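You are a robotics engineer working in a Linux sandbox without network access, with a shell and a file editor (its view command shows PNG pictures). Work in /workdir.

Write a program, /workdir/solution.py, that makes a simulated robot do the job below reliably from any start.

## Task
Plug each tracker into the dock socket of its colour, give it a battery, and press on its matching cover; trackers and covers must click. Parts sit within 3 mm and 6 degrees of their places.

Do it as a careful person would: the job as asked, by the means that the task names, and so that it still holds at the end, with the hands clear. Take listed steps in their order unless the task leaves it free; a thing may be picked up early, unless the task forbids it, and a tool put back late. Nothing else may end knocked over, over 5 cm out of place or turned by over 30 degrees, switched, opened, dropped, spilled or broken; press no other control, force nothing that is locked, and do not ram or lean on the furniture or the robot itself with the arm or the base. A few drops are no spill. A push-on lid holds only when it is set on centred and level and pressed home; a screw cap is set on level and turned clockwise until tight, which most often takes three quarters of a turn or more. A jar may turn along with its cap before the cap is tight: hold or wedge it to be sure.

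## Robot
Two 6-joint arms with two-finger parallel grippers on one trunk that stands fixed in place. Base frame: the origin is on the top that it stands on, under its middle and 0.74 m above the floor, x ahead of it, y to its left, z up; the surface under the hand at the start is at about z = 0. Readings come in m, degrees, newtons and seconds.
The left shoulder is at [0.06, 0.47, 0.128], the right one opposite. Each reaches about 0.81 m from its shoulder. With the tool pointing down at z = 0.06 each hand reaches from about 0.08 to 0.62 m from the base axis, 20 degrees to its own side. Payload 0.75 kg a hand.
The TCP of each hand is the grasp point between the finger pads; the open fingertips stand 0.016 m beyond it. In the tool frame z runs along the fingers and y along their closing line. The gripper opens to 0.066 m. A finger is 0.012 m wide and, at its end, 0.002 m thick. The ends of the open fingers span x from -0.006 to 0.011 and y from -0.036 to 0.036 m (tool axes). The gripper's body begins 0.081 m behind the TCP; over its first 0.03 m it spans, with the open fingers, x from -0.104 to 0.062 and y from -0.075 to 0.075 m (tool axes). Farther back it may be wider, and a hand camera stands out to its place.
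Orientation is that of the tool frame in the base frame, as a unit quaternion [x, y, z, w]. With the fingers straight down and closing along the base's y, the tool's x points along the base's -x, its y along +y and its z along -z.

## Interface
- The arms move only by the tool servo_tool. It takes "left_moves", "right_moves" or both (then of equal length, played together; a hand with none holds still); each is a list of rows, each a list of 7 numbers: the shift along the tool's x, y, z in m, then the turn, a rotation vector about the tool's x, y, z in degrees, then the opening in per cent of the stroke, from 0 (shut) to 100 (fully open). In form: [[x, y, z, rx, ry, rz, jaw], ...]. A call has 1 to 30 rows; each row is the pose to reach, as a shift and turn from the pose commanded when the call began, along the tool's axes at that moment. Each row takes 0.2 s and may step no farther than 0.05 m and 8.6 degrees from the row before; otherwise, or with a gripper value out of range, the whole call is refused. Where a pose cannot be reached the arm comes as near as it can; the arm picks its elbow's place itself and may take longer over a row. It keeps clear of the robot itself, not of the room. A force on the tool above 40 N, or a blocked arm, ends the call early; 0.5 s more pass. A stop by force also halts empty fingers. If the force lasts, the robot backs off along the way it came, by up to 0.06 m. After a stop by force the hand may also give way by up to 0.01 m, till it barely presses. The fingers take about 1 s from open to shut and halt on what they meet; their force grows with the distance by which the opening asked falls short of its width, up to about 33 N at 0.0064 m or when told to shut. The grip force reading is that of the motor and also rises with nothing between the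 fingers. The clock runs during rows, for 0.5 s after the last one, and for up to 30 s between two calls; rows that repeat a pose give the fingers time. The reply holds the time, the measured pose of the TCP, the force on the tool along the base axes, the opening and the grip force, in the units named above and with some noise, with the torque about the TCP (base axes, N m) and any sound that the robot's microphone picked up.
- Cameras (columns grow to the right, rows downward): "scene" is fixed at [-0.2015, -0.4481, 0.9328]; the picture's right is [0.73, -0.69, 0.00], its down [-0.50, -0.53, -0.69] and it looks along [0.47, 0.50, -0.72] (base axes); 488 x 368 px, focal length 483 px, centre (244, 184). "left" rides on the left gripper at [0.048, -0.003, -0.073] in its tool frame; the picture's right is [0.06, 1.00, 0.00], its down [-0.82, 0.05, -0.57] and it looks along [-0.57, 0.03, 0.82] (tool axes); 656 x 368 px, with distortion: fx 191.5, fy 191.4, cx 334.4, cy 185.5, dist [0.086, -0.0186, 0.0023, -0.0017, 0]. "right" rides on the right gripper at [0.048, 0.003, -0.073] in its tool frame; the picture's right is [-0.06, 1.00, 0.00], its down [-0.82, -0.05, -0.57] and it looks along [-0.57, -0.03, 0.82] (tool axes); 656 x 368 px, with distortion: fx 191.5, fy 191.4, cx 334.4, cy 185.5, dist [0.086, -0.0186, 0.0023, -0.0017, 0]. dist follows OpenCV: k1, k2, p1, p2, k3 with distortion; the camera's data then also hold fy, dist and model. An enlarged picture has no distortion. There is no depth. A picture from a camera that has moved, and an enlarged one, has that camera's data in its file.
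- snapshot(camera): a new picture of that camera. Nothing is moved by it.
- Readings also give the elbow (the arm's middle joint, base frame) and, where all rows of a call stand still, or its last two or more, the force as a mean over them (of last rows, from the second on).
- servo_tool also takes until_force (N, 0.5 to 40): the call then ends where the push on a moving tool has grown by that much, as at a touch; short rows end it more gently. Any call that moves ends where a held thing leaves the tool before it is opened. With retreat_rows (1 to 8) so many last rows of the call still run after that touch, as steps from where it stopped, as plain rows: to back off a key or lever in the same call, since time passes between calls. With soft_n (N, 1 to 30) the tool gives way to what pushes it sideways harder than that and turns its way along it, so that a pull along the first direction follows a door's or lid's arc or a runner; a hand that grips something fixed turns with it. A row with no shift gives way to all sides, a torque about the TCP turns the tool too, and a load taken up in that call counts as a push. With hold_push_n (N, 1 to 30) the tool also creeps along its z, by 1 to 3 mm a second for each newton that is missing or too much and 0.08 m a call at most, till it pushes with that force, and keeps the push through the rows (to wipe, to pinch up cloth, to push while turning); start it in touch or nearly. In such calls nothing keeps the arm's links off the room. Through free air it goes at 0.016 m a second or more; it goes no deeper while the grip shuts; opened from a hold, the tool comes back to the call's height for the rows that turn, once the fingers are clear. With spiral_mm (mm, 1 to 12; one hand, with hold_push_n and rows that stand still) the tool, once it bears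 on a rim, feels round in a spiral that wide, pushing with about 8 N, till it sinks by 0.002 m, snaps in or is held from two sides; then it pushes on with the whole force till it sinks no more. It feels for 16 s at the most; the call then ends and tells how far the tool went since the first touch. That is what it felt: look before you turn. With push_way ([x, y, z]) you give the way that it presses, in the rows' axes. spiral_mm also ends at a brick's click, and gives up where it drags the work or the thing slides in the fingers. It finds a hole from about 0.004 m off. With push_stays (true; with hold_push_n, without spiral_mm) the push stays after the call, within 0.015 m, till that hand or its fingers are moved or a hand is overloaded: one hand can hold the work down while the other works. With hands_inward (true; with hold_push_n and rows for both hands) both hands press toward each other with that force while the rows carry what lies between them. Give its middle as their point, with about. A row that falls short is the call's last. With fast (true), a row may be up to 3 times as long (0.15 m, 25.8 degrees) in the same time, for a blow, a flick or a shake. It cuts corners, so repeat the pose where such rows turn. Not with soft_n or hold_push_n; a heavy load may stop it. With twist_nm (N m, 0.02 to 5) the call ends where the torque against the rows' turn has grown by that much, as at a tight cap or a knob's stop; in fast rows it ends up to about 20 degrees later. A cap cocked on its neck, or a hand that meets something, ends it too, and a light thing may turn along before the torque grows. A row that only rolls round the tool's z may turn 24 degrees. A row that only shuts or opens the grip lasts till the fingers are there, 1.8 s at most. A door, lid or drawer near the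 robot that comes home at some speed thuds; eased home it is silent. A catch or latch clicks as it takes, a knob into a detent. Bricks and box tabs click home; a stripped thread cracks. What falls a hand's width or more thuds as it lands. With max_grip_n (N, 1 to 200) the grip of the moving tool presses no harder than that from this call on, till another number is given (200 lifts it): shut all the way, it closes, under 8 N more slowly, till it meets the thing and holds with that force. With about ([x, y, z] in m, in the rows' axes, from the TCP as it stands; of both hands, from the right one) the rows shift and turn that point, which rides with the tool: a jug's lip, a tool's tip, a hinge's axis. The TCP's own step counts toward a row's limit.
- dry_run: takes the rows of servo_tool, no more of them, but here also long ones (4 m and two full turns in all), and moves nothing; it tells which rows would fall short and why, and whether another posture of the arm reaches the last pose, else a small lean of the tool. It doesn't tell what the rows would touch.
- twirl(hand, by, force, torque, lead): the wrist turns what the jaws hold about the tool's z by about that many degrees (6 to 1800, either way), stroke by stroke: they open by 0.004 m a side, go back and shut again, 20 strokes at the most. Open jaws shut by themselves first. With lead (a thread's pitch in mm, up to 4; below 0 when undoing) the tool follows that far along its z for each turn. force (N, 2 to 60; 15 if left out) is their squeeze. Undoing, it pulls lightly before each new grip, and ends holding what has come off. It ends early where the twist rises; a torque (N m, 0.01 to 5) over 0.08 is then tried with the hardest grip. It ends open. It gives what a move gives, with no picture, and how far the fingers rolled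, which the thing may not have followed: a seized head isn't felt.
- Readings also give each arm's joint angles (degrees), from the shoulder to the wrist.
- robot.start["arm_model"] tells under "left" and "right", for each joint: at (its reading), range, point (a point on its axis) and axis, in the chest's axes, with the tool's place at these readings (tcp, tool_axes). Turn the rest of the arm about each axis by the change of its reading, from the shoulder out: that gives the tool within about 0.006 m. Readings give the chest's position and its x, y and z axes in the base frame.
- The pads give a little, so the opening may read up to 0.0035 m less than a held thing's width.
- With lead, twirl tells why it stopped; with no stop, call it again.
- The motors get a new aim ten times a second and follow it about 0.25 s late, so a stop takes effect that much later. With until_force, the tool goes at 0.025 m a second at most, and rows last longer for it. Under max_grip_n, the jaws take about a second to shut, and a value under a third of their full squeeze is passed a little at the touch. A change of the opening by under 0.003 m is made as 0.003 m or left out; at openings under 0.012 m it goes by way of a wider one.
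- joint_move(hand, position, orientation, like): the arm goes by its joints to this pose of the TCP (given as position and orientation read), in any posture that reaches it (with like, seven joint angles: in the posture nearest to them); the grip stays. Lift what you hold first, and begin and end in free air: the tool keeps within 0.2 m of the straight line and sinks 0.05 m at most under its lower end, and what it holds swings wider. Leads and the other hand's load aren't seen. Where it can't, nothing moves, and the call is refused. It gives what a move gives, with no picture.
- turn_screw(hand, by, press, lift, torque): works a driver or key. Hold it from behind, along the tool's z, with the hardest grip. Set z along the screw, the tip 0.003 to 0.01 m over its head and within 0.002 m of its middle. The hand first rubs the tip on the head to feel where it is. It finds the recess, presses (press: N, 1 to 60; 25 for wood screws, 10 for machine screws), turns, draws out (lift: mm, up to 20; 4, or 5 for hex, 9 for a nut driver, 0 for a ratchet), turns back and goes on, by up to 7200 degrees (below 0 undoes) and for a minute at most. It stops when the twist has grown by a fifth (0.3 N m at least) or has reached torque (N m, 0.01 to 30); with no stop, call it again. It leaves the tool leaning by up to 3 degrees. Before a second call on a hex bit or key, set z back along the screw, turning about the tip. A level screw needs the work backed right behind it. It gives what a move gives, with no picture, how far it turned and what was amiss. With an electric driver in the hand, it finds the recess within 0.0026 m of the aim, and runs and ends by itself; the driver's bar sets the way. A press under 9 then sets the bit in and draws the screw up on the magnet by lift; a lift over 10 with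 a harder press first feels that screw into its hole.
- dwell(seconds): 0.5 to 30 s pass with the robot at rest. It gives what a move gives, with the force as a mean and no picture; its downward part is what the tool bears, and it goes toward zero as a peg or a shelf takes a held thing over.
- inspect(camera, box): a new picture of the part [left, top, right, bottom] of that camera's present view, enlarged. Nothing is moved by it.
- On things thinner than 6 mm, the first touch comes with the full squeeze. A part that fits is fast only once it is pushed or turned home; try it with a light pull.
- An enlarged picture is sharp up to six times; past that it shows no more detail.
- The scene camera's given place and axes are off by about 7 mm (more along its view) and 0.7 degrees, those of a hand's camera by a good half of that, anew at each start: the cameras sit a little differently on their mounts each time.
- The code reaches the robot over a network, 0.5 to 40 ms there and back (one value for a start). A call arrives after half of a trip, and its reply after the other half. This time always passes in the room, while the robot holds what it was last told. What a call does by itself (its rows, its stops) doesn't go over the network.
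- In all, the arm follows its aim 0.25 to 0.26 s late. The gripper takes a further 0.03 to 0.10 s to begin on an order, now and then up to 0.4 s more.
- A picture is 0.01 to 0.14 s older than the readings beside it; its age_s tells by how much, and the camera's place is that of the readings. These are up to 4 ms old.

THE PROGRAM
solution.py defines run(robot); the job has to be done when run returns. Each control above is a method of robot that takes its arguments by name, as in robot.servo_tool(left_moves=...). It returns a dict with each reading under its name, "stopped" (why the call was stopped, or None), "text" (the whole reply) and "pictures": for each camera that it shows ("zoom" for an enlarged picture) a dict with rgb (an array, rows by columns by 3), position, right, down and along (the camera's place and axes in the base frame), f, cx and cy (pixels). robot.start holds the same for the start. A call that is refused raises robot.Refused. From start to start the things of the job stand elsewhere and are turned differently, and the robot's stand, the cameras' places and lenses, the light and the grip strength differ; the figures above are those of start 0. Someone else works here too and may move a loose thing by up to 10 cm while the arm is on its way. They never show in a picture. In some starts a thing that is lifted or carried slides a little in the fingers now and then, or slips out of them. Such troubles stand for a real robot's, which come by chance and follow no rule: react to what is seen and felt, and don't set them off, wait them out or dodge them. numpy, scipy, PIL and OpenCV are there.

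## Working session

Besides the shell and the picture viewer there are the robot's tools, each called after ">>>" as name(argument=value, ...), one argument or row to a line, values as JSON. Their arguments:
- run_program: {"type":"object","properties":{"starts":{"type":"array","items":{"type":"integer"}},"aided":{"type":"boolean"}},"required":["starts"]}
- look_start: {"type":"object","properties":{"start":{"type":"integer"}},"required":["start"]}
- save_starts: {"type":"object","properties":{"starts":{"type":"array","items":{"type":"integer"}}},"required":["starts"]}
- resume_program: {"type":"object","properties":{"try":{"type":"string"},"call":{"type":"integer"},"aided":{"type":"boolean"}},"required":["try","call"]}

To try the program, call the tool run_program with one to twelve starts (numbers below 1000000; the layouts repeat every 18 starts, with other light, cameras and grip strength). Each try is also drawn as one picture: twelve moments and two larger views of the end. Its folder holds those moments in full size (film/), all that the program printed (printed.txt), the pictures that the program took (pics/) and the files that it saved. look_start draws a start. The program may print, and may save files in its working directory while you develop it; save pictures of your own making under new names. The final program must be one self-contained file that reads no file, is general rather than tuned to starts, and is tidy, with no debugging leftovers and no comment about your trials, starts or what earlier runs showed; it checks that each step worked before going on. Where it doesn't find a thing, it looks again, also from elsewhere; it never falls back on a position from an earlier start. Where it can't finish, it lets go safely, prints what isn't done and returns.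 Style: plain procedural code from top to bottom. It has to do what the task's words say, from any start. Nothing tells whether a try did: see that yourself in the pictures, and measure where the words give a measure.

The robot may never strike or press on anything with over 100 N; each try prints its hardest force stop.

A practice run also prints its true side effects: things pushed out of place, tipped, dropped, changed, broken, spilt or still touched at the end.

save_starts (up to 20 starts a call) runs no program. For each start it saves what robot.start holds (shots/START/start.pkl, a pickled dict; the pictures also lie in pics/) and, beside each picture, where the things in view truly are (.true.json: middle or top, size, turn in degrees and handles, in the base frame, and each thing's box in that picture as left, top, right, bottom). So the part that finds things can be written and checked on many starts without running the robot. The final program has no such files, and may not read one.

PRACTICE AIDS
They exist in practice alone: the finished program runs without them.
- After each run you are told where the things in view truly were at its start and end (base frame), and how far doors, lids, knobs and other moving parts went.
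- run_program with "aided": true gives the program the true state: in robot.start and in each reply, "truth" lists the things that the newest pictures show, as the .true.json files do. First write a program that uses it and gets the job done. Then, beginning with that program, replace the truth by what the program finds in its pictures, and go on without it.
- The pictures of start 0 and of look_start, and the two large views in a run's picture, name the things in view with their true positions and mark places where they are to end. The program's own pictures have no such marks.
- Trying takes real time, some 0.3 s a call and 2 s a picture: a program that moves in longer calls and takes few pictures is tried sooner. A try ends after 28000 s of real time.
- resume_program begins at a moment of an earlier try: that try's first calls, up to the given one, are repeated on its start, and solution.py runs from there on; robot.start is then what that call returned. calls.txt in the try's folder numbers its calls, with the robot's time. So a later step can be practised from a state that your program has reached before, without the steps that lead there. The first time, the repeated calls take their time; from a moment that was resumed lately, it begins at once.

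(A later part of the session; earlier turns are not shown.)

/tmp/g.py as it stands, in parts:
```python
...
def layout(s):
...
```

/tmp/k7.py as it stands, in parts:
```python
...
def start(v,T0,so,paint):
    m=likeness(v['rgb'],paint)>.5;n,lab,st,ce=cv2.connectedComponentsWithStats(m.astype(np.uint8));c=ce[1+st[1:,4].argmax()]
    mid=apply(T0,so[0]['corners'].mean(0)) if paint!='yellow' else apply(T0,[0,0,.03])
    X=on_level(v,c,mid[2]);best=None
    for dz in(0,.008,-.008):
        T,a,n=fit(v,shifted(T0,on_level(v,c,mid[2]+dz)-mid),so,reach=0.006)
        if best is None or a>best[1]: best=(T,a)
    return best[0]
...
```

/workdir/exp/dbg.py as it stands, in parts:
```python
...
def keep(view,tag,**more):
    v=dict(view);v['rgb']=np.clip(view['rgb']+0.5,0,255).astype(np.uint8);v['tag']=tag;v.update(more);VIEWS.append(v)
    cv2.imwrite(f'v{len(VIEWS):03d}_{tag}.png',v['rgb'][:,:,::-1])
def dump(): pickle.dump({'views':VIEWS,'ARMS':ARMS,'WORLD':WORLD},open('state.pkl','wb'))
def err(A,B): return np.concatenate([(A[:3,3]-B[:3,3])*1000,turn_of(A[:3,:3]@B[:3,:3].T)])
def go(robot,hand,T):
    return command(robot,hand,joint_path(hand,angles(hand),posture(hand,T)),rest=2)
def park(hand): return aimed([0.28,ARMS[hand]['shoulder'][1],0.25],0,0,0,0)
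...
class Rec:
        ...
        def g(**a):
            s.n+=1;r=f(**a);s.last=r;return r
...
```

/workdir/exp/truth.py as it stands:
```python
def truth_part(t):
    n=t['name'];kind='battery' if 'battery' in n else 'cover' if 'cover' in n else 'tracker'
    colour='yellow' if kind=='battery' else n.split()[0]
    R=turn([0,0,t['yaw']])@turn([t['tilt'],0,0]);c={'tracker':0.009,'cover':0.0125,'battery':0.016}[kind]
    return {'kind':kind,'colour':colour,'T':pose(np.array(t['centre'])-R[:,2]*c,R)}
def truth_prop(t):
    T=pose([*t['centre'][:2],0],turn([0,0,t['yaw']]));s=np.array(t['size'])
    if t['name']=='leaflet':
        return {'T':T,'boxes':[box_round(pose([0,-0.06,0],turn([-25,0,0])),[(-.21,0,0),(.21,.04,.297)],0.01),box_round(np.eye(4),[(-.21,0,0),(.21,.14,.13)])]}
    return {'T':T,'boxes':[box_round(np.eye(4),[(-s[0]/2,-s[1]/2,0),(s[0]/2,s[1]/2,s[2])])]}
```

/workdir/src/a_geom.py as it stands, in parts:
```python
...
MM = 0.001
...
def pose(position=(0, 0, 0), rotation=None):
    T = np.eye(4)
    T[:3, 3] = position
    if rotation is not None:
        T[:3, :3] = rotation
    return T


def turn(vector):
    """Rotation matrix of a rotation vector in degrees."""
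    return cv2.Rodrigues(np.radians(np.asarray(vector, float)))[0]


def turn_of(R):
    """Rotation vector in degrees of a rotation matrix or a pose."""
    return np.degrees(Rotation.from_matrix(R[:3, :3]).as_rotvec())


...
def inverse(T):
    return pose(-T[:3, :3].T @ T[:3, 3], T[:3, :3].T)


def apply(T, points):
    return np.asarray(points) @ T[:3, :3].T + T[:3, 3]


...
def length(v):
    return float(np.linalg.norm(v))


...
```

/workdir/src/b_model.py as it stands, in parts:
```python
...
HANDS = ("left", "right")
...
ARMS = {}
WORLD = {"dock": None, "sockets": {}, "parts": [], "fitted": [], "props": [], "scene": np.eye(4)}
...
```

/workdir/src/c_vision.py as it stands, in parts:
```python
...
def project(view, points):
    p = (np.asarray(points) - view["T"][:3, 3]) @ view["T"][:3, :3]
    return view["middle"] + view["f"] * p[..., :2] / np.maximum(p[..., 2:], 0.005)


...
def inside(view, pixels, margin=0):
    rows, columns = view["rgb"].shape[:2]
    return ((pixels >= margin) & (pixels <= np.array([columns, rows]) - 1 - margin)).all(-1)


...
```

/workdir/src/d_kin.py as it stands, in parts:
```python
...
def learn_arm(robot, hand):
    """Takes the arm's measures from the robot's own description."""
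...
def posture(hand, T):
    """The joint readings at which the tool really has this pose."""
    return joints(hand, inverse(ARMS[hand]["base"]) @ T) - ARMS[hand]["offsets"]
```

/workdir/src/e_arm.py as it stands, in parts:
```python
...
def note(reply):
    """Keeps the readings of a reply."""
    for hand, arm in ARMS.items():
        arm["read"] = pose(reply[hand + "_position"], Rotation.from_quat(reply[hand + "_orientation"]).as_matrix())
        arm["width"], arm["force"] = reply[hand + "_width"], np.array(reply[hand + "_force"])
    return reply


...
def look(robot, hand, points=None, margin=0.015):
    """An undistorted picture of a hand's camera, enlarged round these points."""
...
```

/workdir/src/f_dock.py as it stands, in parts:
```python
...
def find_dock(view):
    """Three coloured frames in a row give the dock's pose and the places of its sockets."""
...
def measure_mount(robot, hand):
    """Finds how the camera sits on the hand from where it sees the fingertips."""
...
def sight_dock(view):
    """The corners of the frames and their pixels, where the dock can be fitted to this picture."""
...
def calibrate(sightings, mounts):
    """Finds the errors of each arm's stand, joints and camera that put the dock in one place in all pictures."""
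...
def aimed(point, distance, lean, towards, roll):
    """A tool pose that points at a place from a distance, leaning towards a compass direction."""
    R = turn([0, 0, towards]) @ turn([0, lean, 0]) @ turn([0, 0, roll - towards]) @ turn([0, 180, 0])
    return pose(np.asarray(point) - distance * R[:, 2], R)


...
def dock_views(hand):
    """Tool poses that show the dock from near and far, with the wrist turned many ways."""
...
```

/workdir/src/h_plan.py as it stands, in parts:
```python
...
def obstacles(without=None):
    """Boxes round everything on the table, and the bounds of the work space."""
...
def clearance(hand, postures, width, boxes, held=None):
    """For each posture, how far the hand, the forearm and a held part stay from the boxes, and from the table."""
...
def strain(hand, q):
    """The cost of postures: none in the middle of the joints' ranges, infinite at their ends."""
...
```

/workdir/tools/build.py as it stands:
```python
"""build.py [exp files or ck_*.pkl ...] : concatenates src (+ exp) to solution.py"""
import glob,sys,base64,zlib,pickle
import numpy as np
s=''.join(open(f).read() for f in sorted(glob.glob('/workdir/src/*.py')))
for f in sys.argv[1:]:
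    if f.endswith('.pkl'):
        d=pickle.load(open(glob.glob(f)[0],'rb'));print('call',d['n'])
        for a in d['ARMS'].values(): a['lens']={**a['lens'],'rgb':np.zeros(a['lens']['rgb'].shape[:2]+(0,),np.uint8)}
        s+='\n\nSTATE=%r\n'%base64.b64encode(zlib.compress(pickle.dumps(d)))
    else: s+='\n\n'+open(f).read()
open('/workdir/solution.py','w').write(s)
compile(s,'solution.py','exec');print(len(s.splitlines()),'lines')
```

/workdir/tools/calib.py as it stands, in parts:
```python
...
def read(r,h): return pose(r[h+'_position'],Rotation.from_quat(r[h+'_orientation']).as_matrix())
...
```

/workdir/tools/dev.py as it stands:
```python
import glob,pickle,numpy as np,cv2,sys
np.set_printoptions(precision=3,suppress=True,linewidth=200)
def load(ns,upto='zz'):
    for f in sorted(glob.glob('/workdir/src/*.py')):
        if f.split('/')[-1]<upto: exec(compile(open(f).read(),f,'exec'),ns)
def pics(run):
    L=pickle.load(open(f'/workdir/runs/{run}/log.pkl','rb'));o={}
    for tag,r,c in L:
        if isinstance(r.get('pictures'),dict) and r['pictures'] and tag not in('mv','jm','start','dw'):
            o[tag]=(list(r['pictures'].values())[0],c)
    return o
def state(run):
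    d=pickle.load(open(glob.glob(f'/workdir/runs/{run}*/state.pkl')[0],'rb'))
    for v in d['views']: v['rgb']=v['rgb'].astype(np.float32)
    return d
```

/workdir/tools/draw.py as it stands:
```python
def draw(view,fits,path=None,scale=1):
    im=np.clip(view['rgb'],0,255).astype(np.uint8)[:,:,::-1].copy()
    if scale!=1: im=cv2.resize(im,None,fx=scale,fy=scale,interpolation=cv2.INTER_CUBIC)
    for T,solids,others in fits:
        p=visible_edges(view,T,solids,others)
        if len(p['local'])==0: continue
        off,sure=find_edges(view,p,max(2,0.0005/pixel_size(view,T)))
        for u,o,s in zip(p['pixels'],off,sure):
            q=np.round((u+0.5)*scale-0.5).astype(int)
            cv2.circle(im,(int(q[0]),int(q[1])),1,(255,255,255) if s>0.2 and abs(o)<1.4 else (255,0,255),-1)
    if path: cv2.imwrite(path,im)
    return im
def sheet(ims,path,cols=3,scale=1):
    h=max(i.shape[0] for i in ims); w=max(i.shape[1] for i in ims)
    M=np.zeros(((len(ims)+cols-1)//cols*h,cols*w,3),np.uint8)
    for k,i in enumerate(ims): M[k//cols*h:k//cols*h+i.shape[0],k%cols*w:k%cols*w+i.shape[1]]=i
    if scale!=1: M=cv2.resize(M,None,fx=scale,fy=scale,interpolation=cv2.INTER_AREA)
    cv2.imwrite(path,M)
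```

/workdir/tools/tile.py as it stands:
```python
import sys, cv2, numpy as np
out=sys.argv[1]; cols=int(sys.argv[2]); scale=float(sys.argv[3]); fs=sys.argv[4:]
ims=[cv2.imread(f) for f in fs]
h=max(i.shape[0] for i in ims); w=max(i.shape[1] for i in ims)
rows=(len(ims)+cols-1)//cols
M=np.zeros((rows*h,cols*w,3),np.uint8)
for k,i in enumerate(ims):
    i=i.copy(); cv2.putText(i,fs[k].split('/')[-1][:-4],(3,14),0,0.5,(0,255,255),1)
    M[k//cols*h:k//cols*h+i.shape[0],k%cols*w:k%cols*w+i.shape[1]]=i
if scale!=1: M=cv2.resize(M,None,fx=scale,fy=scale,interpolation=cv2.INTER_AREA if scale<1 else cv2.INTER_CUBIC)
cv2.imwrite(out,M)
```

View /workdir/view/a.png

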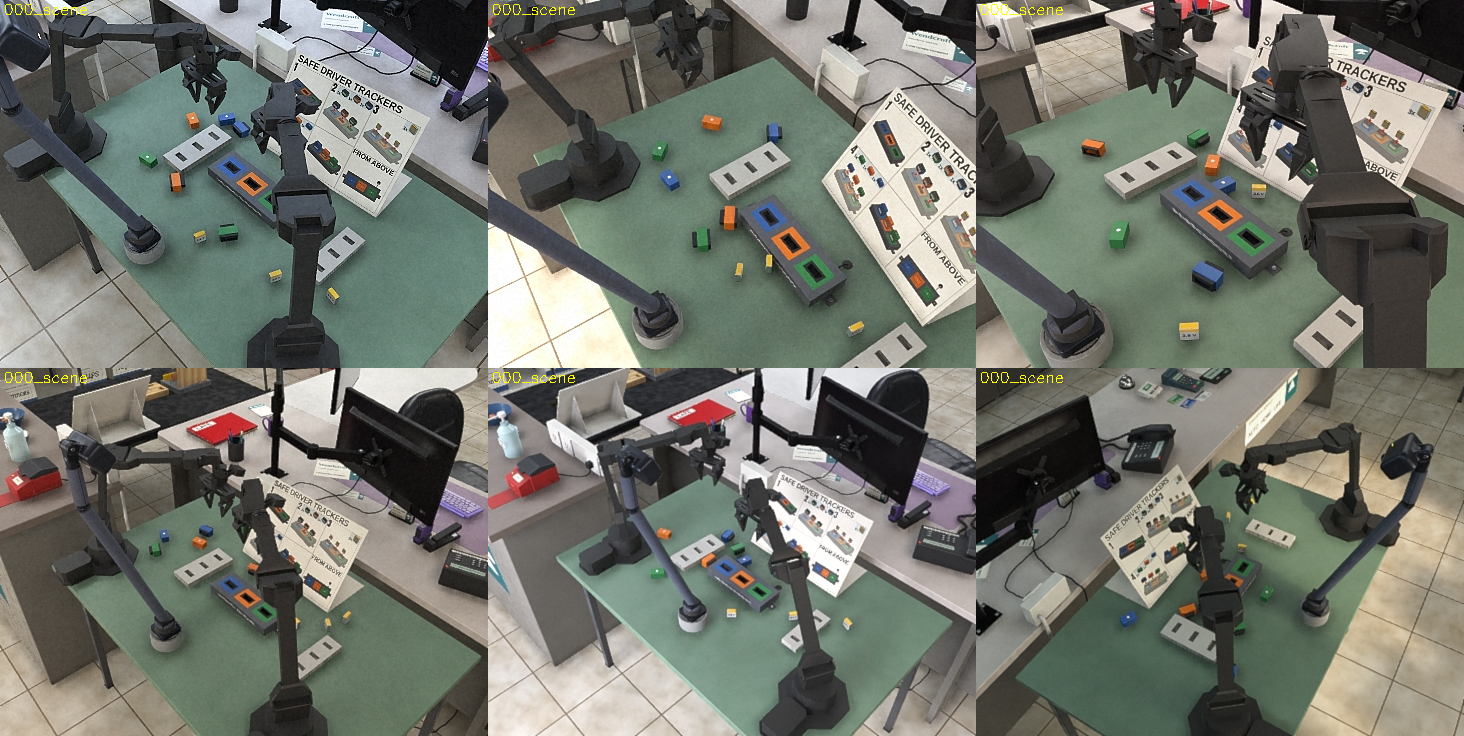

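```bash
cd /workdir && cat > exp/e6.py <<'E'
def lookouts(hand):
    side=np.sign(ARMS[hand]['shoulder'][1])
    return [aimed([x,y*side,0.25],0,0,0,roll*side) for x,y,roll in ((0.19,0.14,-15),(0.22,0.40,0),(0.36,0.16,-180),(0.38,0.27,90),(0.38,0.42,-100))]
def setup2(robot):
    for h in HANDS: ARMS[h]=learn_arm(robot,h)
    note(robot.start)
    for h in HANDS: go(robot,h,park(h))
    mounts={}
    for h in HANDS:
        mounts[h],a=measure_mount(robot,h);print(h,'mount',err(mounts[h],ARMS[h]['camera']).round(1),round(a,2));ARMS[h]['mount']=mounts[h]
    go(robot,'left',lookouts('left')[0]);v=look(robot,'left');keep(v,'first',hand='left')
    WORLD['dock'],WORLD['sockets']=find_dock(v)
    S=[]
    for h in HANDS:
        for T in dock_views(h):
            go(robot,h,T);v=look(robot,h,apply(WORLD['dock'],[(x,y,0) for x in(-.12,.12) for y in(-.03,.03)]),0.03);keep(v,'dock',hand=h);s=sight_dock(v)
            if s is None: print('no dock');continue
            S.append((h,v,*s));r=calibrate(S,mounts);print(len(s[0]),round(r,2),end='; ')
        go(robot,h,park(h))
def body(robot):
    setup2(robot);th={}
    for t in robot.snapshot(camera='scene')['truth']+robot.start['truth']: th[t['name']+str(t['centre'])]=t
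    parts=[truth_part(t) for t in th.values() if 'holder' not in t['name'] and ('tracker' in t['name'] or 'battery' in t['name'])]
    for h in HANDS:
        for k,T in enumerate(lookouts(h)):
            go(robot,h,T);v=look(robot,h);keep(v,'wide',hand=h,k=k)
            for t in robot.last['truth']: th[t['name']+str(t['centre'])]=t
            for p in parts:
                if k in (0,1,2) and length(p['T'][:2,3]-T[:2,3])<0.3 and inside(v,project(v,p['T'][:3,3]),10): keep(look(robot,h,p['T'][None,:3,3],0.06),'zoom',hand=h,part=p)
        go(robot,h,park(h))
    WORLD['truth']=list(th.values())
def run(robot):
    robot=Rec(robot)
    try: body(robot)
    finally: dump()
E
cat > /tmp/t.py <<'E'
exec(open('/tmp/g.py').read().split("if __name__")[0]);layout(0)
exec(open('/workdir/exp/e6.py').read())
for h in HANDS:
  for T in lookouts(h): q=posture(h,T);print(q.round(),strain(h,q),clearance(h,q[None],.066,obstacles()))
E
python3 /tmp/t.py; python3 tools/build.py exp/dbg.py exp/truth.py exp/e6.py
```

```text
[68. -1. 87. -0. 94. 53.] 0.0 (array([0.084]), array([0.234]))
[ 24. -35. 117.  -0.  98.  24.] 0.0 (array([-0.012]), array([0.234]))
[  46.   15.   66.    0.   99. -134.] 0.0 (array([0.1]), array([0.234]))
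[ 32.   4.  81.  -0.  95. 122.] 0.0 (array([0.1]), array([0.234]))
[  9.  -7.  93.   0.  93. -91.] 0.0 (array([0.1]), array([0.234]))
[68. -1. 87. -0. 94. 53.] 0.0 (array([0.084]), array([0.234]))
[ 24. -35. 117.  -0.  98.  24.] 0.0 (array([-0.012]), array([0.234]))
[  46.   15.   66.    0.   99. -134.] 0.0 (array([0.1]), array([0.234]))
[ 32.   4.  81.  -0.  95. 122.] 0.0 (array([0.1]), array([0.234]))
[  9.  -7.  93.   0.  93. -91.] 0.0 (array([0.1]), array([0.234]))
969 lines
```

```bash
cd /workdir && sed -i 's/(0.22,0.40,0)/(0.26,0.40,0)/' exp/e6.py && python3 tools/build.py exp/dbg.py exp/truth.py exp/e6.py
```

```text
969 lines
```

>>> run_program(
  starts=[19,20,22,27,28,35],
  aided=true,
)

```text
start 19: the program crashed; ended at 10 s after 6 calls; force stops 0; side effects: none; picture: runs/016_start19/film.png
truly, at the start (base frame, m): backup battery middle [0.18, -0.295, 0.016], turned -22.0 degrees; backup battery middle [0.119, -0.079, 0.016], turned 164.0 degrees; backup battery middle [0.242, -0.426, 0.016], turned 80.0 degrees; blue tracker middle [0.479, 0.148, 0.014], turned -99.0 degrees; blue tracker cover middle [0.476, 0.216, 0.013], turned -28.0 degrees; orange tracker middle [0.194, 0.111, 0.014], turned -122.0 degrees; orange tracker cover middle [0.392, 0.284, 0.013], turned -113.0 degrees; green tracker middle [0.185, -0.116, 0.014], turned -33.0 degrees; green tracker cover middle [0.186, 0.241, 0.013], turned -81.0 degrees; tracker holder middle [0.325, 0.177, 0.011], turned -89.0 degrees; leaflet middle [0.596, -0.131, 0.133], turned -86.0 degrees; battery holder middle [0.335, -0.35, 0.01], turned -90.0 degrees
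truly, at the end (base frame, m): backup battery middle [0.18, -0.295, 0.016], turned -22.0 degrees; backup battery middle [0.119, -0.079, 0.016], turned 164.0 degrees; backup battery middle [0.242, -0.426, 0.016], turned 80.0 degrees; blue tracker middle [0.479, 0.148, 0.014], turned -99.0 degrees; blue tracker cover middle [0.476, 0.216, 0.013], turned -28.0 degrees; orange tracker middle [0.194, 0.111, 0.014], turned -122.0 degrees; orange tracker cover middle [0.392, 0.284, 0.013], turned -113.0 degrees; green tracker middle [0.185, -0.116, 0.014], turned -33.0 degrees; green tracker cover middle [0.186, 0.241, 0.013], turned -81.0 degrees; battery holder middle [0.335, -0.35, 0.01], turned -90.0 degrees; tracker holder middle [0.325, 0.177, 0.011], turned -89.0 degrees
truly, parts that move: ticket machine cover turns from 0 (shut) to 105 (open) degrees: -0 at the start, -0 to -0 on the way, -0 at the end
left mount [ 6.1 -2.  -4.8 -0.1  0.1 -0.5] 0.92
right mount [ 1.4 -2.7 -1.7  0.2  0.   0.2] 1.0
Traceback (most recent call last):
  File "solution.py", line 968, in run
    try: body(robot)
         ~~~~^^^^^^^
  File "solution.py", line 955, in body
    setup2(robot);th={}
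    ~~~~~~^^^^^^^
  File "solution.py", line 946, in setup2
    WORLD['dock'],WORLD['sockets']=find_dock(v)
    ^^^^^^^^^^^^^^^^^^^^^^^^^^^^^^
TypeError: cannot unpack non-iterable NoneType object

start 20: the program crashed; ended at 7 s after 6 calls; force stops 0; side effects: none; picture: runs/016_start20/film.png
truly, at the start (base frame, m): backup battery middle [0.33, -0.227, 0.016], turned 173.0 degrees; backup battery middle [0.202, 0.008, 0.016], turned -134.0 degrees; backup battery middle [0.269, -0.01, 0.016], turned 53.0 degrees; blue tracker middle [0.519, 0.319, 0.014], turned -122.0 degrees; blue tracker cover middle [0.197, 0.326, 0.013], turned -86.0 degrees; orange tracker middle [0.261, 0.146, 0.014], turned 55.0 degrees; orange tracker cover middle [0.396, 0.448, 0.013], turned -49.0 degrees; green tracker middle [0.175, 0.127, 0.014], turned 63.0 degrees; green tracker cover middle [0.222, 0.43, 0.013], turned 43.0 degrees; battery holder middle [0.335, -0.3, 0.01], turned -90.0 degrees; tracker holder middle [0.391, 0.245, 0.011], turned -87.0 degrees; leaflet middle [0.586, -0.102, 0.133], turned -100.0 degrees
truly, at the end (base frame, m): backup battery middle [0.33, -0.227, 0.016], turned 173.0 degrees; backup battery middle [0.202, 0.008, 0.016], turned -134.0 degrees; backup battery middle [0.269, -0.01, 0.016], turned 53.0 degrees; blue tracker middle [0.519, 0.319, 0.014], turned -122.0 degrees; blue tracker cover middle [0.197, 0.326, 0.013], turned -86.0 degrees; orange tracker middle [0.261, 0.146, 0.014], turned 55.0 degrees; orange tracker cover middle [0.396, 0.448, 0.013], turned -49.0 degrees; green tracker middle [0.175, 0.127, 0.014], turned 63.0 degrees; green tracker cover middle [0.222, 0.43, 0.013], turned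 43.0 degrees; battery holder middle [0.335, -0.3, 0.01], turned -90.0 degrees; tracker holder middle [0.391, 0.245, 0.011], turned -87.0 degrees
left mount [-3.1  0.3  5.3 -0.3 -0.5 -0.5] 0.85
right mount [ 3.8  1.2  0.5  0.2 -0.2  0.4] 1.0
Traceback (most recent call last):
  File "solution.py", line 968, in run
    try: body(robot)
         ~~~~^^^^^^^
  File "solution.py", line 955, in body
    setup2(robot);th={}
    ~~~~~~^^^^^^^
  File "solution.py", line 946, in setup2
    WORLD['dock'],WORLD['sockets']=find_dock(v)
    ^^^^^^^^^^^^^^^^^^^^^^^^^^^^^^
TypeError: cannot unpack non-iterable NoneType object

start 22: the program ran to its end; ended at 131 s after 84 calls; force stops 0; side effects: none; picture: runs/016_start22/film.png
truly, at the start (base frame, m): backup battery middle [0.426, -0.119, 0.016], turned -91.0 degrees; backup battery middle [0.136, -0.101, 0.016], turned -39.0 degrees; backup battery middle [0.457, 0.062, 0.016], turned -43.0 degrees; blue tracker middle [0.232, -0.036, 0.014], turned -75.0 degrees; blue tracker cover middle [0.413, 0.127, 0.013], turned 174.0 degrees; orange tracker middle [0.277, 0.448, 0.014], turned -60.0 degrees; orange tracker cover middle [0.448, 0.202, 0.013], turned 39.0 degrees; green tracker middle [0.493, 0.306, 0.014], turned -174.0 degrees; green tracker cover middle [0.167, 0.154, 0.013], turned -134.0 degrees; tracker holder middle [0.335, 0.285, 0.011], turned -90.0 degrees; battery holder middle [0.335, -0.25, 0.01], turned -90.0 degrees; leaflet middle [0.605, 0.037, 0.133], turned -86.0 degrees
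truly, at the end (base frame, m): backup battery middle [0.426, -0.119, 0.016], turned -91.0 degrees; backup battery middle [0.136, -0.101, 0.016], turned -39.0 degrees; backup battery middle [0.457, 0.062, 0.016], turned -43.0 degrees; blue tracker middle [0.232, -0.036, 0.014], turned -75.0 degrees; blue tracker cover middle [0.413, 0.127, 0.013], turned 174.0 degrees; orange tracker middle [0.277, 0.448, 0.014], turned -60.0 degrees; orange tracker cover middle [0.448, 0.202, 0.013], turned 39.0 degrees; green tracker middle [0.493, 0.306, 0.014], turned -174.0 degrees; green tracker cover middle [0.167, 0.154, 0.013], turned -134.0 degrees; tracker holder middle [0.335, 0.285, 0.011], turned -90.0 degrees; battery holder middle [0.335, -0.25, 0.01], turned -90.0 degrees
left mount [-1.2  3.1 -1.4 -0.1 -0.2 -0.2] 0.96
right mount [ 1.3 -5.8 -0.   0.1  0.   0.2] 1.0
12 0.02; 10 0.09; 10 0.12; 12 0.16; 12 0.18; 12 0.18; 12 0.17; 10 0.16; 10 0.17; 12 0.19; 12 0.2; 12 0.2;

start 27: the program ran to its end; ended at 129 s after 87 calls; force stops 0; side effects: none; picture: runs/016_start27/film.png
truly, at the start (base frame, m): backup battery middle [0.106, -0.076, 0.016], turned 133.0 degrees; backup battery middle [0.349, -0.383, 0.016], turned 71.0 degrees; backup battery middle [0.247, -0.231, 0.016], turned 145.0 degrees; blue tracker middle [0.379, 0.222, 0.014], turned -168.0 degrees; blue tracker cover middle [0.321, 0.075, 0.013], turned 166.0 degrees; orange tracker middle [0.228, 0.17, 0.014], turned -178.0 degrees; orange tracker cover middle [0.207, 0.415, 0.013], turned -66.0 degrees; green tracker middle [0.354, 0.145, 0.014], turned -14.0 degrees; green tracker cover middle [0.047, 0.257, 0.013], turned -34.0 degrees; leaflet middle [0.526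, -0.065, 0.133], turned -90.0 degrees; tracker holder middle [0.232, 0.238, 0.011], turned -93.0 degrees; battery holder middle [0.235, -0.3, 0.01], turned -90.0 degrees
truly, at the end (base frame, m): backup battery middle [0.106, -0.076, 0.016], turned 133.0 degrees; backup battery middle [0.349, -0.383, 0.016], turned 71.0 degrees; backup battery middle [0.247, -0.231, 0.016], turned 145.0 degrees; blue tracker middle [0.379, 0.222, 0.014], turned -168.0 degrees; blue tracker cover middle [0.321, 0.075, 0.013], turned 166.0 degrees; orange tracker middle [0.228, 0.17, 0.014], turned -178.0 degrees; orange tracker cover middle [0.207, 0.415, 0.013], turned -66.0 degrees; green tracker middle [0.354, 0.145, 0.014], turned -14.0 degrees; green tracker cover middle [0.047, 0.257, 0.013], turned -34.0 degrees; battery holder middle [0.235, -0.3, 0.01], turned -90.0 degrees; tracker holder middle [0.232, 0.238, 0.011], turned -93.0 degrees
left mount [-2.6  1.9  2.1 -0.1 -0.2 -0.5] 0.93
right mount [-0.2  0.8 -1.3  0.2 -1.   0.5] 1.0
12 0.05; 8 0.08; 10 0.2; 11 0.34; 12 0.31; 12 0.3; 12 0.27; 10 0.26; 10 0.26; 12 0.26; 12 0.25; 12 0.24;

start 28: the program crashed; ended at 11 s after 6 calls; force stops 0; side effects: none; picture: runs/016_start28/film.png
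truly, at the start (base frame, m): backup battery middle [0.302, -0.412, 0.016], turned 130.0 degrees; backup battery middle [0.258, -0.226, 0.016], turned -135.0 degrees; backup battery middle [0.394, -0.15, 0.016], turned 44.0 degrees; blue tracker middle [0.204, 0.399, 0.014], turned 17.0 degrees; blue tracker cover middle [0.296, 0.378, 0.013], turned -1.0 degrees; orange tracker middle [0.477, 0.249, 0.014], turned -101.0 degrees; orange tracker cover middle [0.165, 0.099, 0.013], turned 29.0 degrees; green tracker middle [0.188, -0.001, 0.014], turned 146.0 degrees; green tracker cover middle [0.226, 0.105, 0.013], turned 92.0 degrees; tracker holder middle [0.348, 0.237, 0.011], turned -104.0 degrees; battery holder middle [0.335, -0.3, 0.01], turned -90.0 degrees; leaflet middle [0.614, -0.041, 0.133], turned -90.0 degrees
truly, at the end (base frame, m): backup battery middle [0.302, -0.412, 0.016], turned 130.0 degrees; backup battery middle [0.258, -0.226, 0.016], turned -135.0 degrees; backup battery middle [0.394, -0.15, 0.016], turned 44.0 degrees; blue tracker middle [0.204, 0.399, 0.014], turned 17.0 degrees; blue tracker cover middle [0.296, 0.378, 0.013], turned -1.0 degrees; orange tracker middle [0.477, 0.249, 0.014], turned -101.0 degrees; orange tracker cover middle [0.165, 0.099, 0.013], turned 29.0 degrees; green tracker middle [0.188, -0.001, 0.014], turned 146.0 degrees; green tracker cover middle [0.226, 0.105, 0.013], turned 92.0 degrees; battery holder middle [0.335, -0.3, 0.01], turned -90.0 degrees; tracker holder middle [0.348, 0.237, 0.011], turned -104.0 degrees
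left mount [ 4.1  0.1  1.3 -0.  -0.3 -0.2] 1.0
right mount [ 0.4  3.  -0.4  0.1 -0.4  0.2] 1.0
Traceback (most recent call last):
  File "solution.py", line 968, in run
    try: body(robot)
         ~~~~^^^^^^^
  File "solution.py", line 955, in body
    setup2(robot);th={}
    ~~~~~~^^^^^^^
  File "solution.py", line 946, in setup2
    WORLD['dock'],WORLD['sockets']=find_dock(v)
    ^^^^^^^^^^^^^^^^^^^^^^^^^^^^^^
TypeError: cannot unpack non-iterable NoneType object

start 35: the program crashed; ended at 10 s after 6 calls; force stops 0; side effects: none; picture: runs/016_start35/film.png
truly, at the start (base frame, m): backup battery middle [0.348, -0.247, 0.016], turned 81.0 degrees; backup battery middle [0.186, -0.277, 0.016], turned 137.0 degrees; backup battery middle [0.212, -0.23, 0.016], turned -171.0 degrees; blue tracker middle [0.115, 0.113, 0.014], turned 123.0 degrees; blue tracker cover middle [0.436, 0.335, 0.013], turned 35.0 degrees; orange tracker middle [0.162, 0.26, 0.014], turned -105.0 degrees; orange tracker cover middle [0.363, 0.086, 0.013], turned -81.0 degrees; green tracker middle [0.173, -0.089, 0.014], turned -121.0 degrees; green tracker cover middle [0.082, 0.3, 0.013], turned 123.0 degrees; tracker holder middle [0.23, 0.176, 0.011], turned -92.0 degrees; leaflet middle [0.526, 0.017, 0.133], turned -81.0 degrees; battery holder middle [0.285, -0.35, 0.01], turned -90.0 degrees
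truly, at the end (base frame, m): backup battery middle [0.348, -0.247, 0.016], turned 81.0 degrees; backup battery middle [0.186, -0.277, 0.016], turned 137.0 degrees; backup battery middle [0.212, -0.23, 0.016], turned -171.0 degrees; blue tracker middle [0.115, 0.113, 0.014], turned 123.0 degrees; blue tracker cover middle [0.436, 0.335, 0.013], turned 35.0 degrees; orange tracker middle [0.162, 0.26, 0.014], turned -105.0 degrees; orange tracker cover middle [0.363, 0.086, 0.013], turned -81.0 degrees; green tracker middle [0.173, -0.089, 0.014], turned -121.0 degrees; green tracker cover middle [0.082, 0.3, 0.013], turned 123.0 degrees; tracker holder middle [0.23, 0.176, 0.011], turned -92.0 degrees; battery holder middle [0.285, -0.35, 0.01], turned -90.0 degrees; leaflet middle [0.526, 0.017, 0.133], turned -81.0 degrees
left mount [ 0.3  2.2 -0.8 -0.   0.2 -0.1] 0.97
right mount [ 0.9 -2.  -6.1 -0.1 -0.2  0.4] 0.99
Traceback (most recent call last):
  File "solution.py", line 968, in run
    try: body(robot)
         ~~~~^^^^^^^
  File "solution.py", line 955, in body
    setup2(robot);th={}
    ~~~~~~^^^^^^^
  File "solution.py", line 946, in setup2
    WORLD['dock'],WORLD['sockets']=find_dock(v)
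    ^^^^^^^^^^^^^^^^^^^^^^^^^^^^^^
TypeError: cannot unpack non-iterable NoneType object
```

```bash
cd /workdir && python3 tools/tile.py view/a.png 2 1 runs/016_start{19,20,28,35}/v001_first.png
```

```text
(no output)
```

View /workdir/view/a.png

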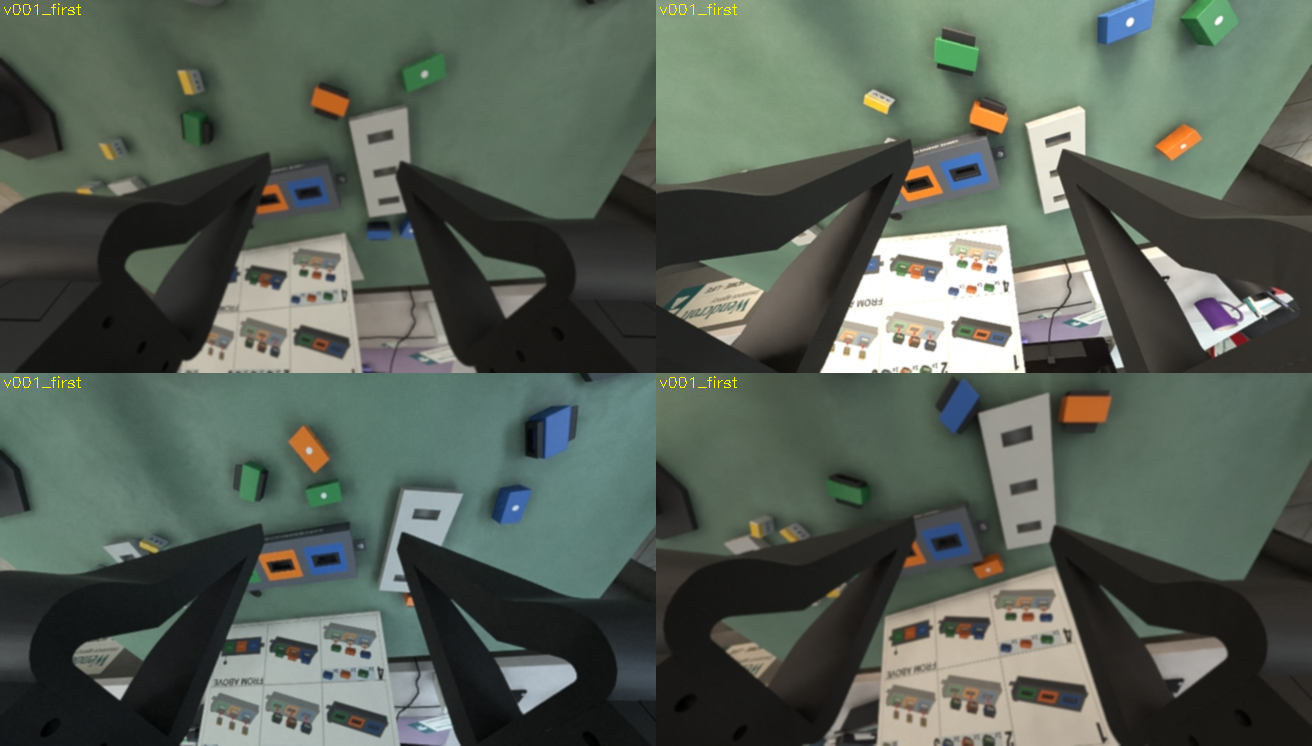

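```bash
cd /workdir && python3 - <<'E'
p='exp/e6.py';s=open(p).read()
s=s.replace("aimed([x,y*side,0.25],0,0,0,roll*side) for x,y,roll in ((0.19,0.14,-15),(0.26,0.40,0),(0.36,0.16,-180),(0.38,0.27,90),(0.38,0.42,-100))","aimed([x,y*side,0.27],0,0,0,roll*side) for x,y,roll in ((0.29,0.12,-90),(0.30,0.30,-90),(0.31,0.48,-90),(0.13,0.2,0),(0.38,0.22,-180))")
s=s.replace("length(p['T'][:2,3]-T[:2,3])<0.3 and","abs(p['T'][1,3]-T[1,3]*0.9)<0.13 and")
open(p,'w').write(s)
E
python3 /tmp/t.py | head -5; python3 tools/build.py exp/dbg.py exp/truth.py exp/e6.py
```

```text
[ 57.  13.  65.   0. 102. -33.] 0.0 (array([0.1]), array([0.254]))
[ 35. -12.  95.   0.  97. -55.] 0.0 (array([0.1]), array([0.254]))
[ -2. -20. 103.   0.  98. -92.] 0.0 (array([0.053]), array([0.254]))
[ 75. -15.  98.  -0.  97.  75.] 0.0 (array([0.075]), array([0.254]))
[  38.   10.   69.    0.  101. -142.] 0.0 (array([0.1]), array([0.254]))
969 lines
```

>>> run_program(
  starts=[19,20,28,35],
  aided=true,
)

```text
start 19: the program ran to its end; ended at 120 s after 72 calls; force stops 0; side effects: none; picture: runs/017_start19/film.png
truly, at the start (base frame, m): backup battery middle [0.18, -0.295, 0.016], turned -22.0 degrees; backup battery middle [0.119, -0.079, 0.016], turned 164.0 degrees; backup battery middle [0.242, -0.426, 0.016], turned 80.0 degrees; blue tracker middle [0.479, 0.148, 0.014], turned -99.0 degrees; blue tracker cover middle [0.476, 0.216, 0.013], turned -28.0 degrees; orange tracker middle [0.194, 0.111, 0.014], turned -122.0 degrees; orange tracker cover middle [0.392, 0.284, 0.013], turned -113.0 degrees; green tracker middle [0.185, -0.116, 0.014], turned -33.0 degrees; green tracker cover middle [0.186, 0.241, 0.013], turned -81.0 degrees; tracker holder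 middle [0.325, 0.177, 0.011], turned -89.0 degrees; leaflet middle [0.596, -0.131, 0.133], turned -86.0 degrees; battery holder middle [0.335, -0.35, 0.01], turned -90.0 degrees
truly, at the end (base frame, m): backup battery middle [0.18, -0.295, 0.016], turned -22.0 degrees; backup battery middle [0.119, -0.079, 0.016], turned 164.0 degrees; backup battery middle [0.242, -0.426, 0.016], turned 80.0 degrees; blue tracker middle [0.479, 0.148, 0.014], turned -99.0 degrees; blue tracker cover middle [0.476, 0.216, 0.013], turned -28.0 degrees; orange tracker middle [0.194, 0.111, 0.014], turned -122.0 degrees; orange tracker cover middle [0.392, 0.284, 0.013], turned -113.0 degrees; green tracker middle [0.185, -0.116, 0.014], turned -33.0 degrees; green tracker cover middle [0.186, 0.241, 0.013], turned -81.0 degrees; battery holder middle [0.335, -0.35, 0.01], turned -90.0 degrees; tracker holder middle [0.325, 0.177, 0.011], turned -89.0 degrees; ticket machine middle [-0.027, 0.83, 0.195], turned -90.0 degrees
truly, parts that move: ticket machine cover turns from 0 (shut) to 105 (open) degrees: -0 at the start, -0 to -0 on the way, -0 at the end
left mount [ 6.1 -2.  -4.8 -0.1  0.1 -0.5] 0.95
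right mount [ 1.4 -2.7 -1.7  0.2  0.   0.2] 1.0
12 0.09; 10 0.2; 12 0.15; 12 0.14; 12 0.14; 12 0.13; 12 0.12; 10 0.12; 10 0.15; 12 0.17; 12 0.16; 12 0.16;

start 20: the program ran to its end; ended at 116 s after 75 calls; force stops 0; side effects: none; picture: runs/017_start20/film.png
truly, at the start (base frame, m): backup battery middle [0.33, -0.227, 0.016], turned 173.0 degrees; backup battery middle [0.202, 0.008, 0.016], turned -134.0 degrees; backup battery middle [0.269, -0.01, 0.016], turned 53.0 degrees; blue tracker middle [0.519, 0.319, 0.014], turned -122.0 degrees; blue tracker cover middle [0.197, 0.326, 0.013], turned -86.0 degrees; orange tracker middle [0.261, 0.146, 0.014], turned 55.0 degrees; orange tracker cover middle [0.396, 0.448, 0.013], turned -49.0 degrees; green tracker middle [0.175, 0.127, 0.014], turned 63.0 degrees; green tracker cover middle [0.222, 0.43, 0.013], turned 43.0 degrees; battery holder middle [0.335, -0.3, 0.01], turned -90.0 degrees; tracker holder middle [0.391, 0.245, 0.011], turned -87.0 degrees; leaflet middle [0.586, -0.102, 0.133], turned -100.0 degrees
truly, at the end (base frame, m): backup battery middle [0.33, -0.227, 0.016], turned 173.0 degrees; backup battery middle [0.202, 0.008, 0.016], turned -134.0 degrees; backup battery middle [0.269, -0.01, 0.016], turned 53.0 degrees; blue tracker middle [0.519, 0.319, 0.014], turned -122.0 degrees; blue tracker cover middle [0.197, 0.326, 0.013], turned -86.0 degrees; orange tracker middle [0.261, 0.146, 0.014], turned 55.0 degrees; orange tracker cover middle [0.396, 0.448, 0.013], turned -49.0 degrees; green tracker middle [0.175, 0.127, 0.014], turned 63.0 degrees; green tracker cover middle [0.222, 0.43, 0.013], turned 43.0 degrees; battery holder middle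 [0.335, -0.3, 0.01], turned -90.0 degrees; tracker holder middle [0.391, 0.245, 0.011], turned -87.0 degrees
left mount [-3.1  0.3  5.3 -0.3 -0.5 -0.5] 0.86
right mount [ 3.8  1.2  0.5  0.2 -0.2  0.4] 0.99
12 0.04; 11 0.07; 10 0.11; 12 0.11; 12 0.11; 12 0.12; 12 0.12; 10 0.11; 10 0.12; 12 0.12; 12 0.13; 12 0.18;

start 28: the program ran to its end; ended at 119 s after 73 calls; force stops 0; side effects: none; picture: runs/017_start28/film.png
truly, at the start (base frame, m): backup battery middle [0.302, -0.412, 0.016], turned 130.0 degrees; backup battery middle [0.258, -0.226, 0.016], turned -135.0 degrees; backup battery middle [0.394, -0.15, 0.016], turned 44.0 degrees; blue tracker middle [0.204, 0.399, 0.014], turned 17.0 degrees; blue tracker cover middle [0.296, 0.378, 0.013], turned -1.0 degrees; orange tracker middle [0.477, 0.249, 0.014], turned -101.0 degrees; orange tracker cover middle [0.165, 0.099, 0.013], turned 29.0 degrees; green tracker middle [0.188, -0.001, 0.014], turned 146.0 degrees; green tracker cover middle [0.226, 0.105, 0.013], turned 92.0 degrees; tracker holder middle [0.348, 0.237, 0.011], turned -104.0 degrees; battery holder middle [0.335, -0.3, 0.01], turned -90.0 degrees; leaflet middle [0.614, -0.041, 0.133], turned -90.0 degrees
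truly, at the end (base frame, m): backup battery middle [0.302, -0.412, 0.016], turned 130.0 degrees; backup battery middle [0.258, -0.226, 0.016], turned -135.0 degrees; backup battery middle [0.394, -0.15, 0.016], turned 44.0 degrees; blue tracker middle [0.204, 0.399, 0.014], turned 17.0 degrees; blue tracker cover middle [0.296, 0.378, 0.013], turned -1.0 degrees; orange tracker middle [0.477, 0.249, 0.014], turned -101.0 degrees; orange tracker cover middle [0.165, 0.099, 0.013], turned 29.0 degrees; green tracker middle [0.188, -0.001, 0.014], turned 146.0 degrees; green tracker cover middle [0.226, 0.105, 0.013], turned 92.0 degrees; battery holder middle [0.335, -0.3, 0.01], turned -90.0 degrees; tracker holder middle [0.348, 0.237, 0.011], turned -104.0 degrees
left mount [ 4.1  0.1  1.3 -0.  -0.3 -0.2] 1.0
right mount [ 0.4  3.  -0.4  0.1 -0.4  0.2] 1.0
12 0.01; 10 0.07; 10 0.09; 12 0.18; 12 0.19; 12 0.18; 12 0.17; 10 0.17; 10 0.17; 12 0.17; 12 0.17; 12 0.17;

start 35: the program ran to its end; ended at 120 s after 71 calls; force stops 0; side effects: none; picture: runs/017_start35/film.png
truly, at the start (base frame, m): backup battery middle [0.348, -0.247, 0.016], turned 81.0 degrees; backup battery middle [0.186, -0.277, 0.016], turned 137.0 degrees; backup battery middle [0.212, -0.23, 0.016], turned -171.0 degrees; blue tracker middle [0.115, 0.113, 0.014], turned 123.0 degrees; blue tracker cover middle [0.436, 0.335, 0.013], turned 35.0 degrees; orange tracker middle [0.162, 0.26, 0.014], turned -105.0 degrees; orange tracker cover middle [0.363, 0.086, 0.013], turned -81.0 degrees; green tracker middle [0.173, -0.089, 0.014], turned -121.0 degrees; green tracker cover middle [0.082, 0.3, 0.013], turned 123.0 degrees; tracker holder middle [0.23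, 0.176, 0.011], turned -92.0 degrees; leaflet middle [0.526, 0.017, 0.133], turned -81.0 degrees; battery holder middle [0.285, -0.35, 0.01], turned -90.0 degrees
truly, at the end (base frame, m): backup battery middle [0.348, -0.247, 0.016], turned 81.0 degrees; backup battery middle [0.186, -0.277, 0.016], turned 137.0 degrees; backup battery middle [0.212, -0.23, 0.016], turned -171.0 degrees; blue tracker middle [0.115, 0.113, 0.014], turned 123.0 degrees; blue tracker cover middle [0.436, 0.335, 0.013], turned 35.0 degrees; orange tracker middle [0.162, 0.26, 0.014], turned -105.0 degrees; orange tracker cover middle [0.363, 0.086, 0.013], turned -81.0 degrees; green tracker middle [0.173, -0.089, 0.014], turned -121.0 degrees; green tracker cover middle [0.082, 0.3, 0.013], turned 123.0 degrees; battery holder middle [0.285, -0.35, 0.01], turned -90.0 degrees; tracker holder middle [0.23, 0.176, 0.011], turned -92.0 degrees
left mount [ 0.3  2.2 -0.8 -0.   0.2 -0.1] 0.97
right mount [ 0.9 -2.  -6.1 -0.1 -0.2  0.4] 0.99
12 0.01; 10 0.21; 10 0.18; 11 0.26; 12 0.24; 12 0.24; 12 0.22; 10 0.21; 10 0.21; 12 0.22; 12 0.22; 12 0.22;
```

```bash
cd /workdir && cat > /tmp/l.py <<'E'
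exec(open('/workdir/tools/dev.py').read());load(globals());exec(open('/workdir/tools/draw.py').read());exec(open('/workdir/exp/truth.py').read())
d=state('017_start28');ARMS.update(d['ARMS']);WORLD.update(d['WORLD'])
t=[t for t in WORLD['truth'] if t['name']=='leaflet'][0];print(t,WORLD['dock'][:3,3],turn_of(WORLD['dock']))
T=pose([*t['centre'][:2],0],turn([0,0,t['yaw']]))
ims=[]
for v in [v for v in d['views'] if v['tag']=='wide']:
    if v['k'] in (2,3): continue
    im=v['rgb'].astype(np.uint8)[:,:,::-1].copy()
    for a,b in (((-210,-96,0),(210,-96,0)),((-210,-96,0),(-210,38,265)),((210,-96,0),(210,38,265)),((210,-96,0),(210,96,0)),((-210,-96,0),(-210,96,0))):
        P=apply(T,np.linspace(a,b,30)*MM);ok=apply(inverse(v['T']),P)[:,2]>0.02
        for p in project(v,P[ok]): cv2.circle(im,tuple(p.round().astype(int).tolist()),1,(255,0,255),-1)
    ims.append(im)
sheet(ims,'/workdir/view/a.png',2,1)
E
python3 /tmp/l.py
```

```text
{'name': 'leaflet', 'centre': [0.614, -0.041, 0.133], 'size': [0.42, 0.193, 0.265], 'yaw': -90.0, 'tilt': 0, 'foot_top_z': [0.0, 0.265]} [ 0.337 -0.002  0.035] [ -0.     -0.    -90.273]
```

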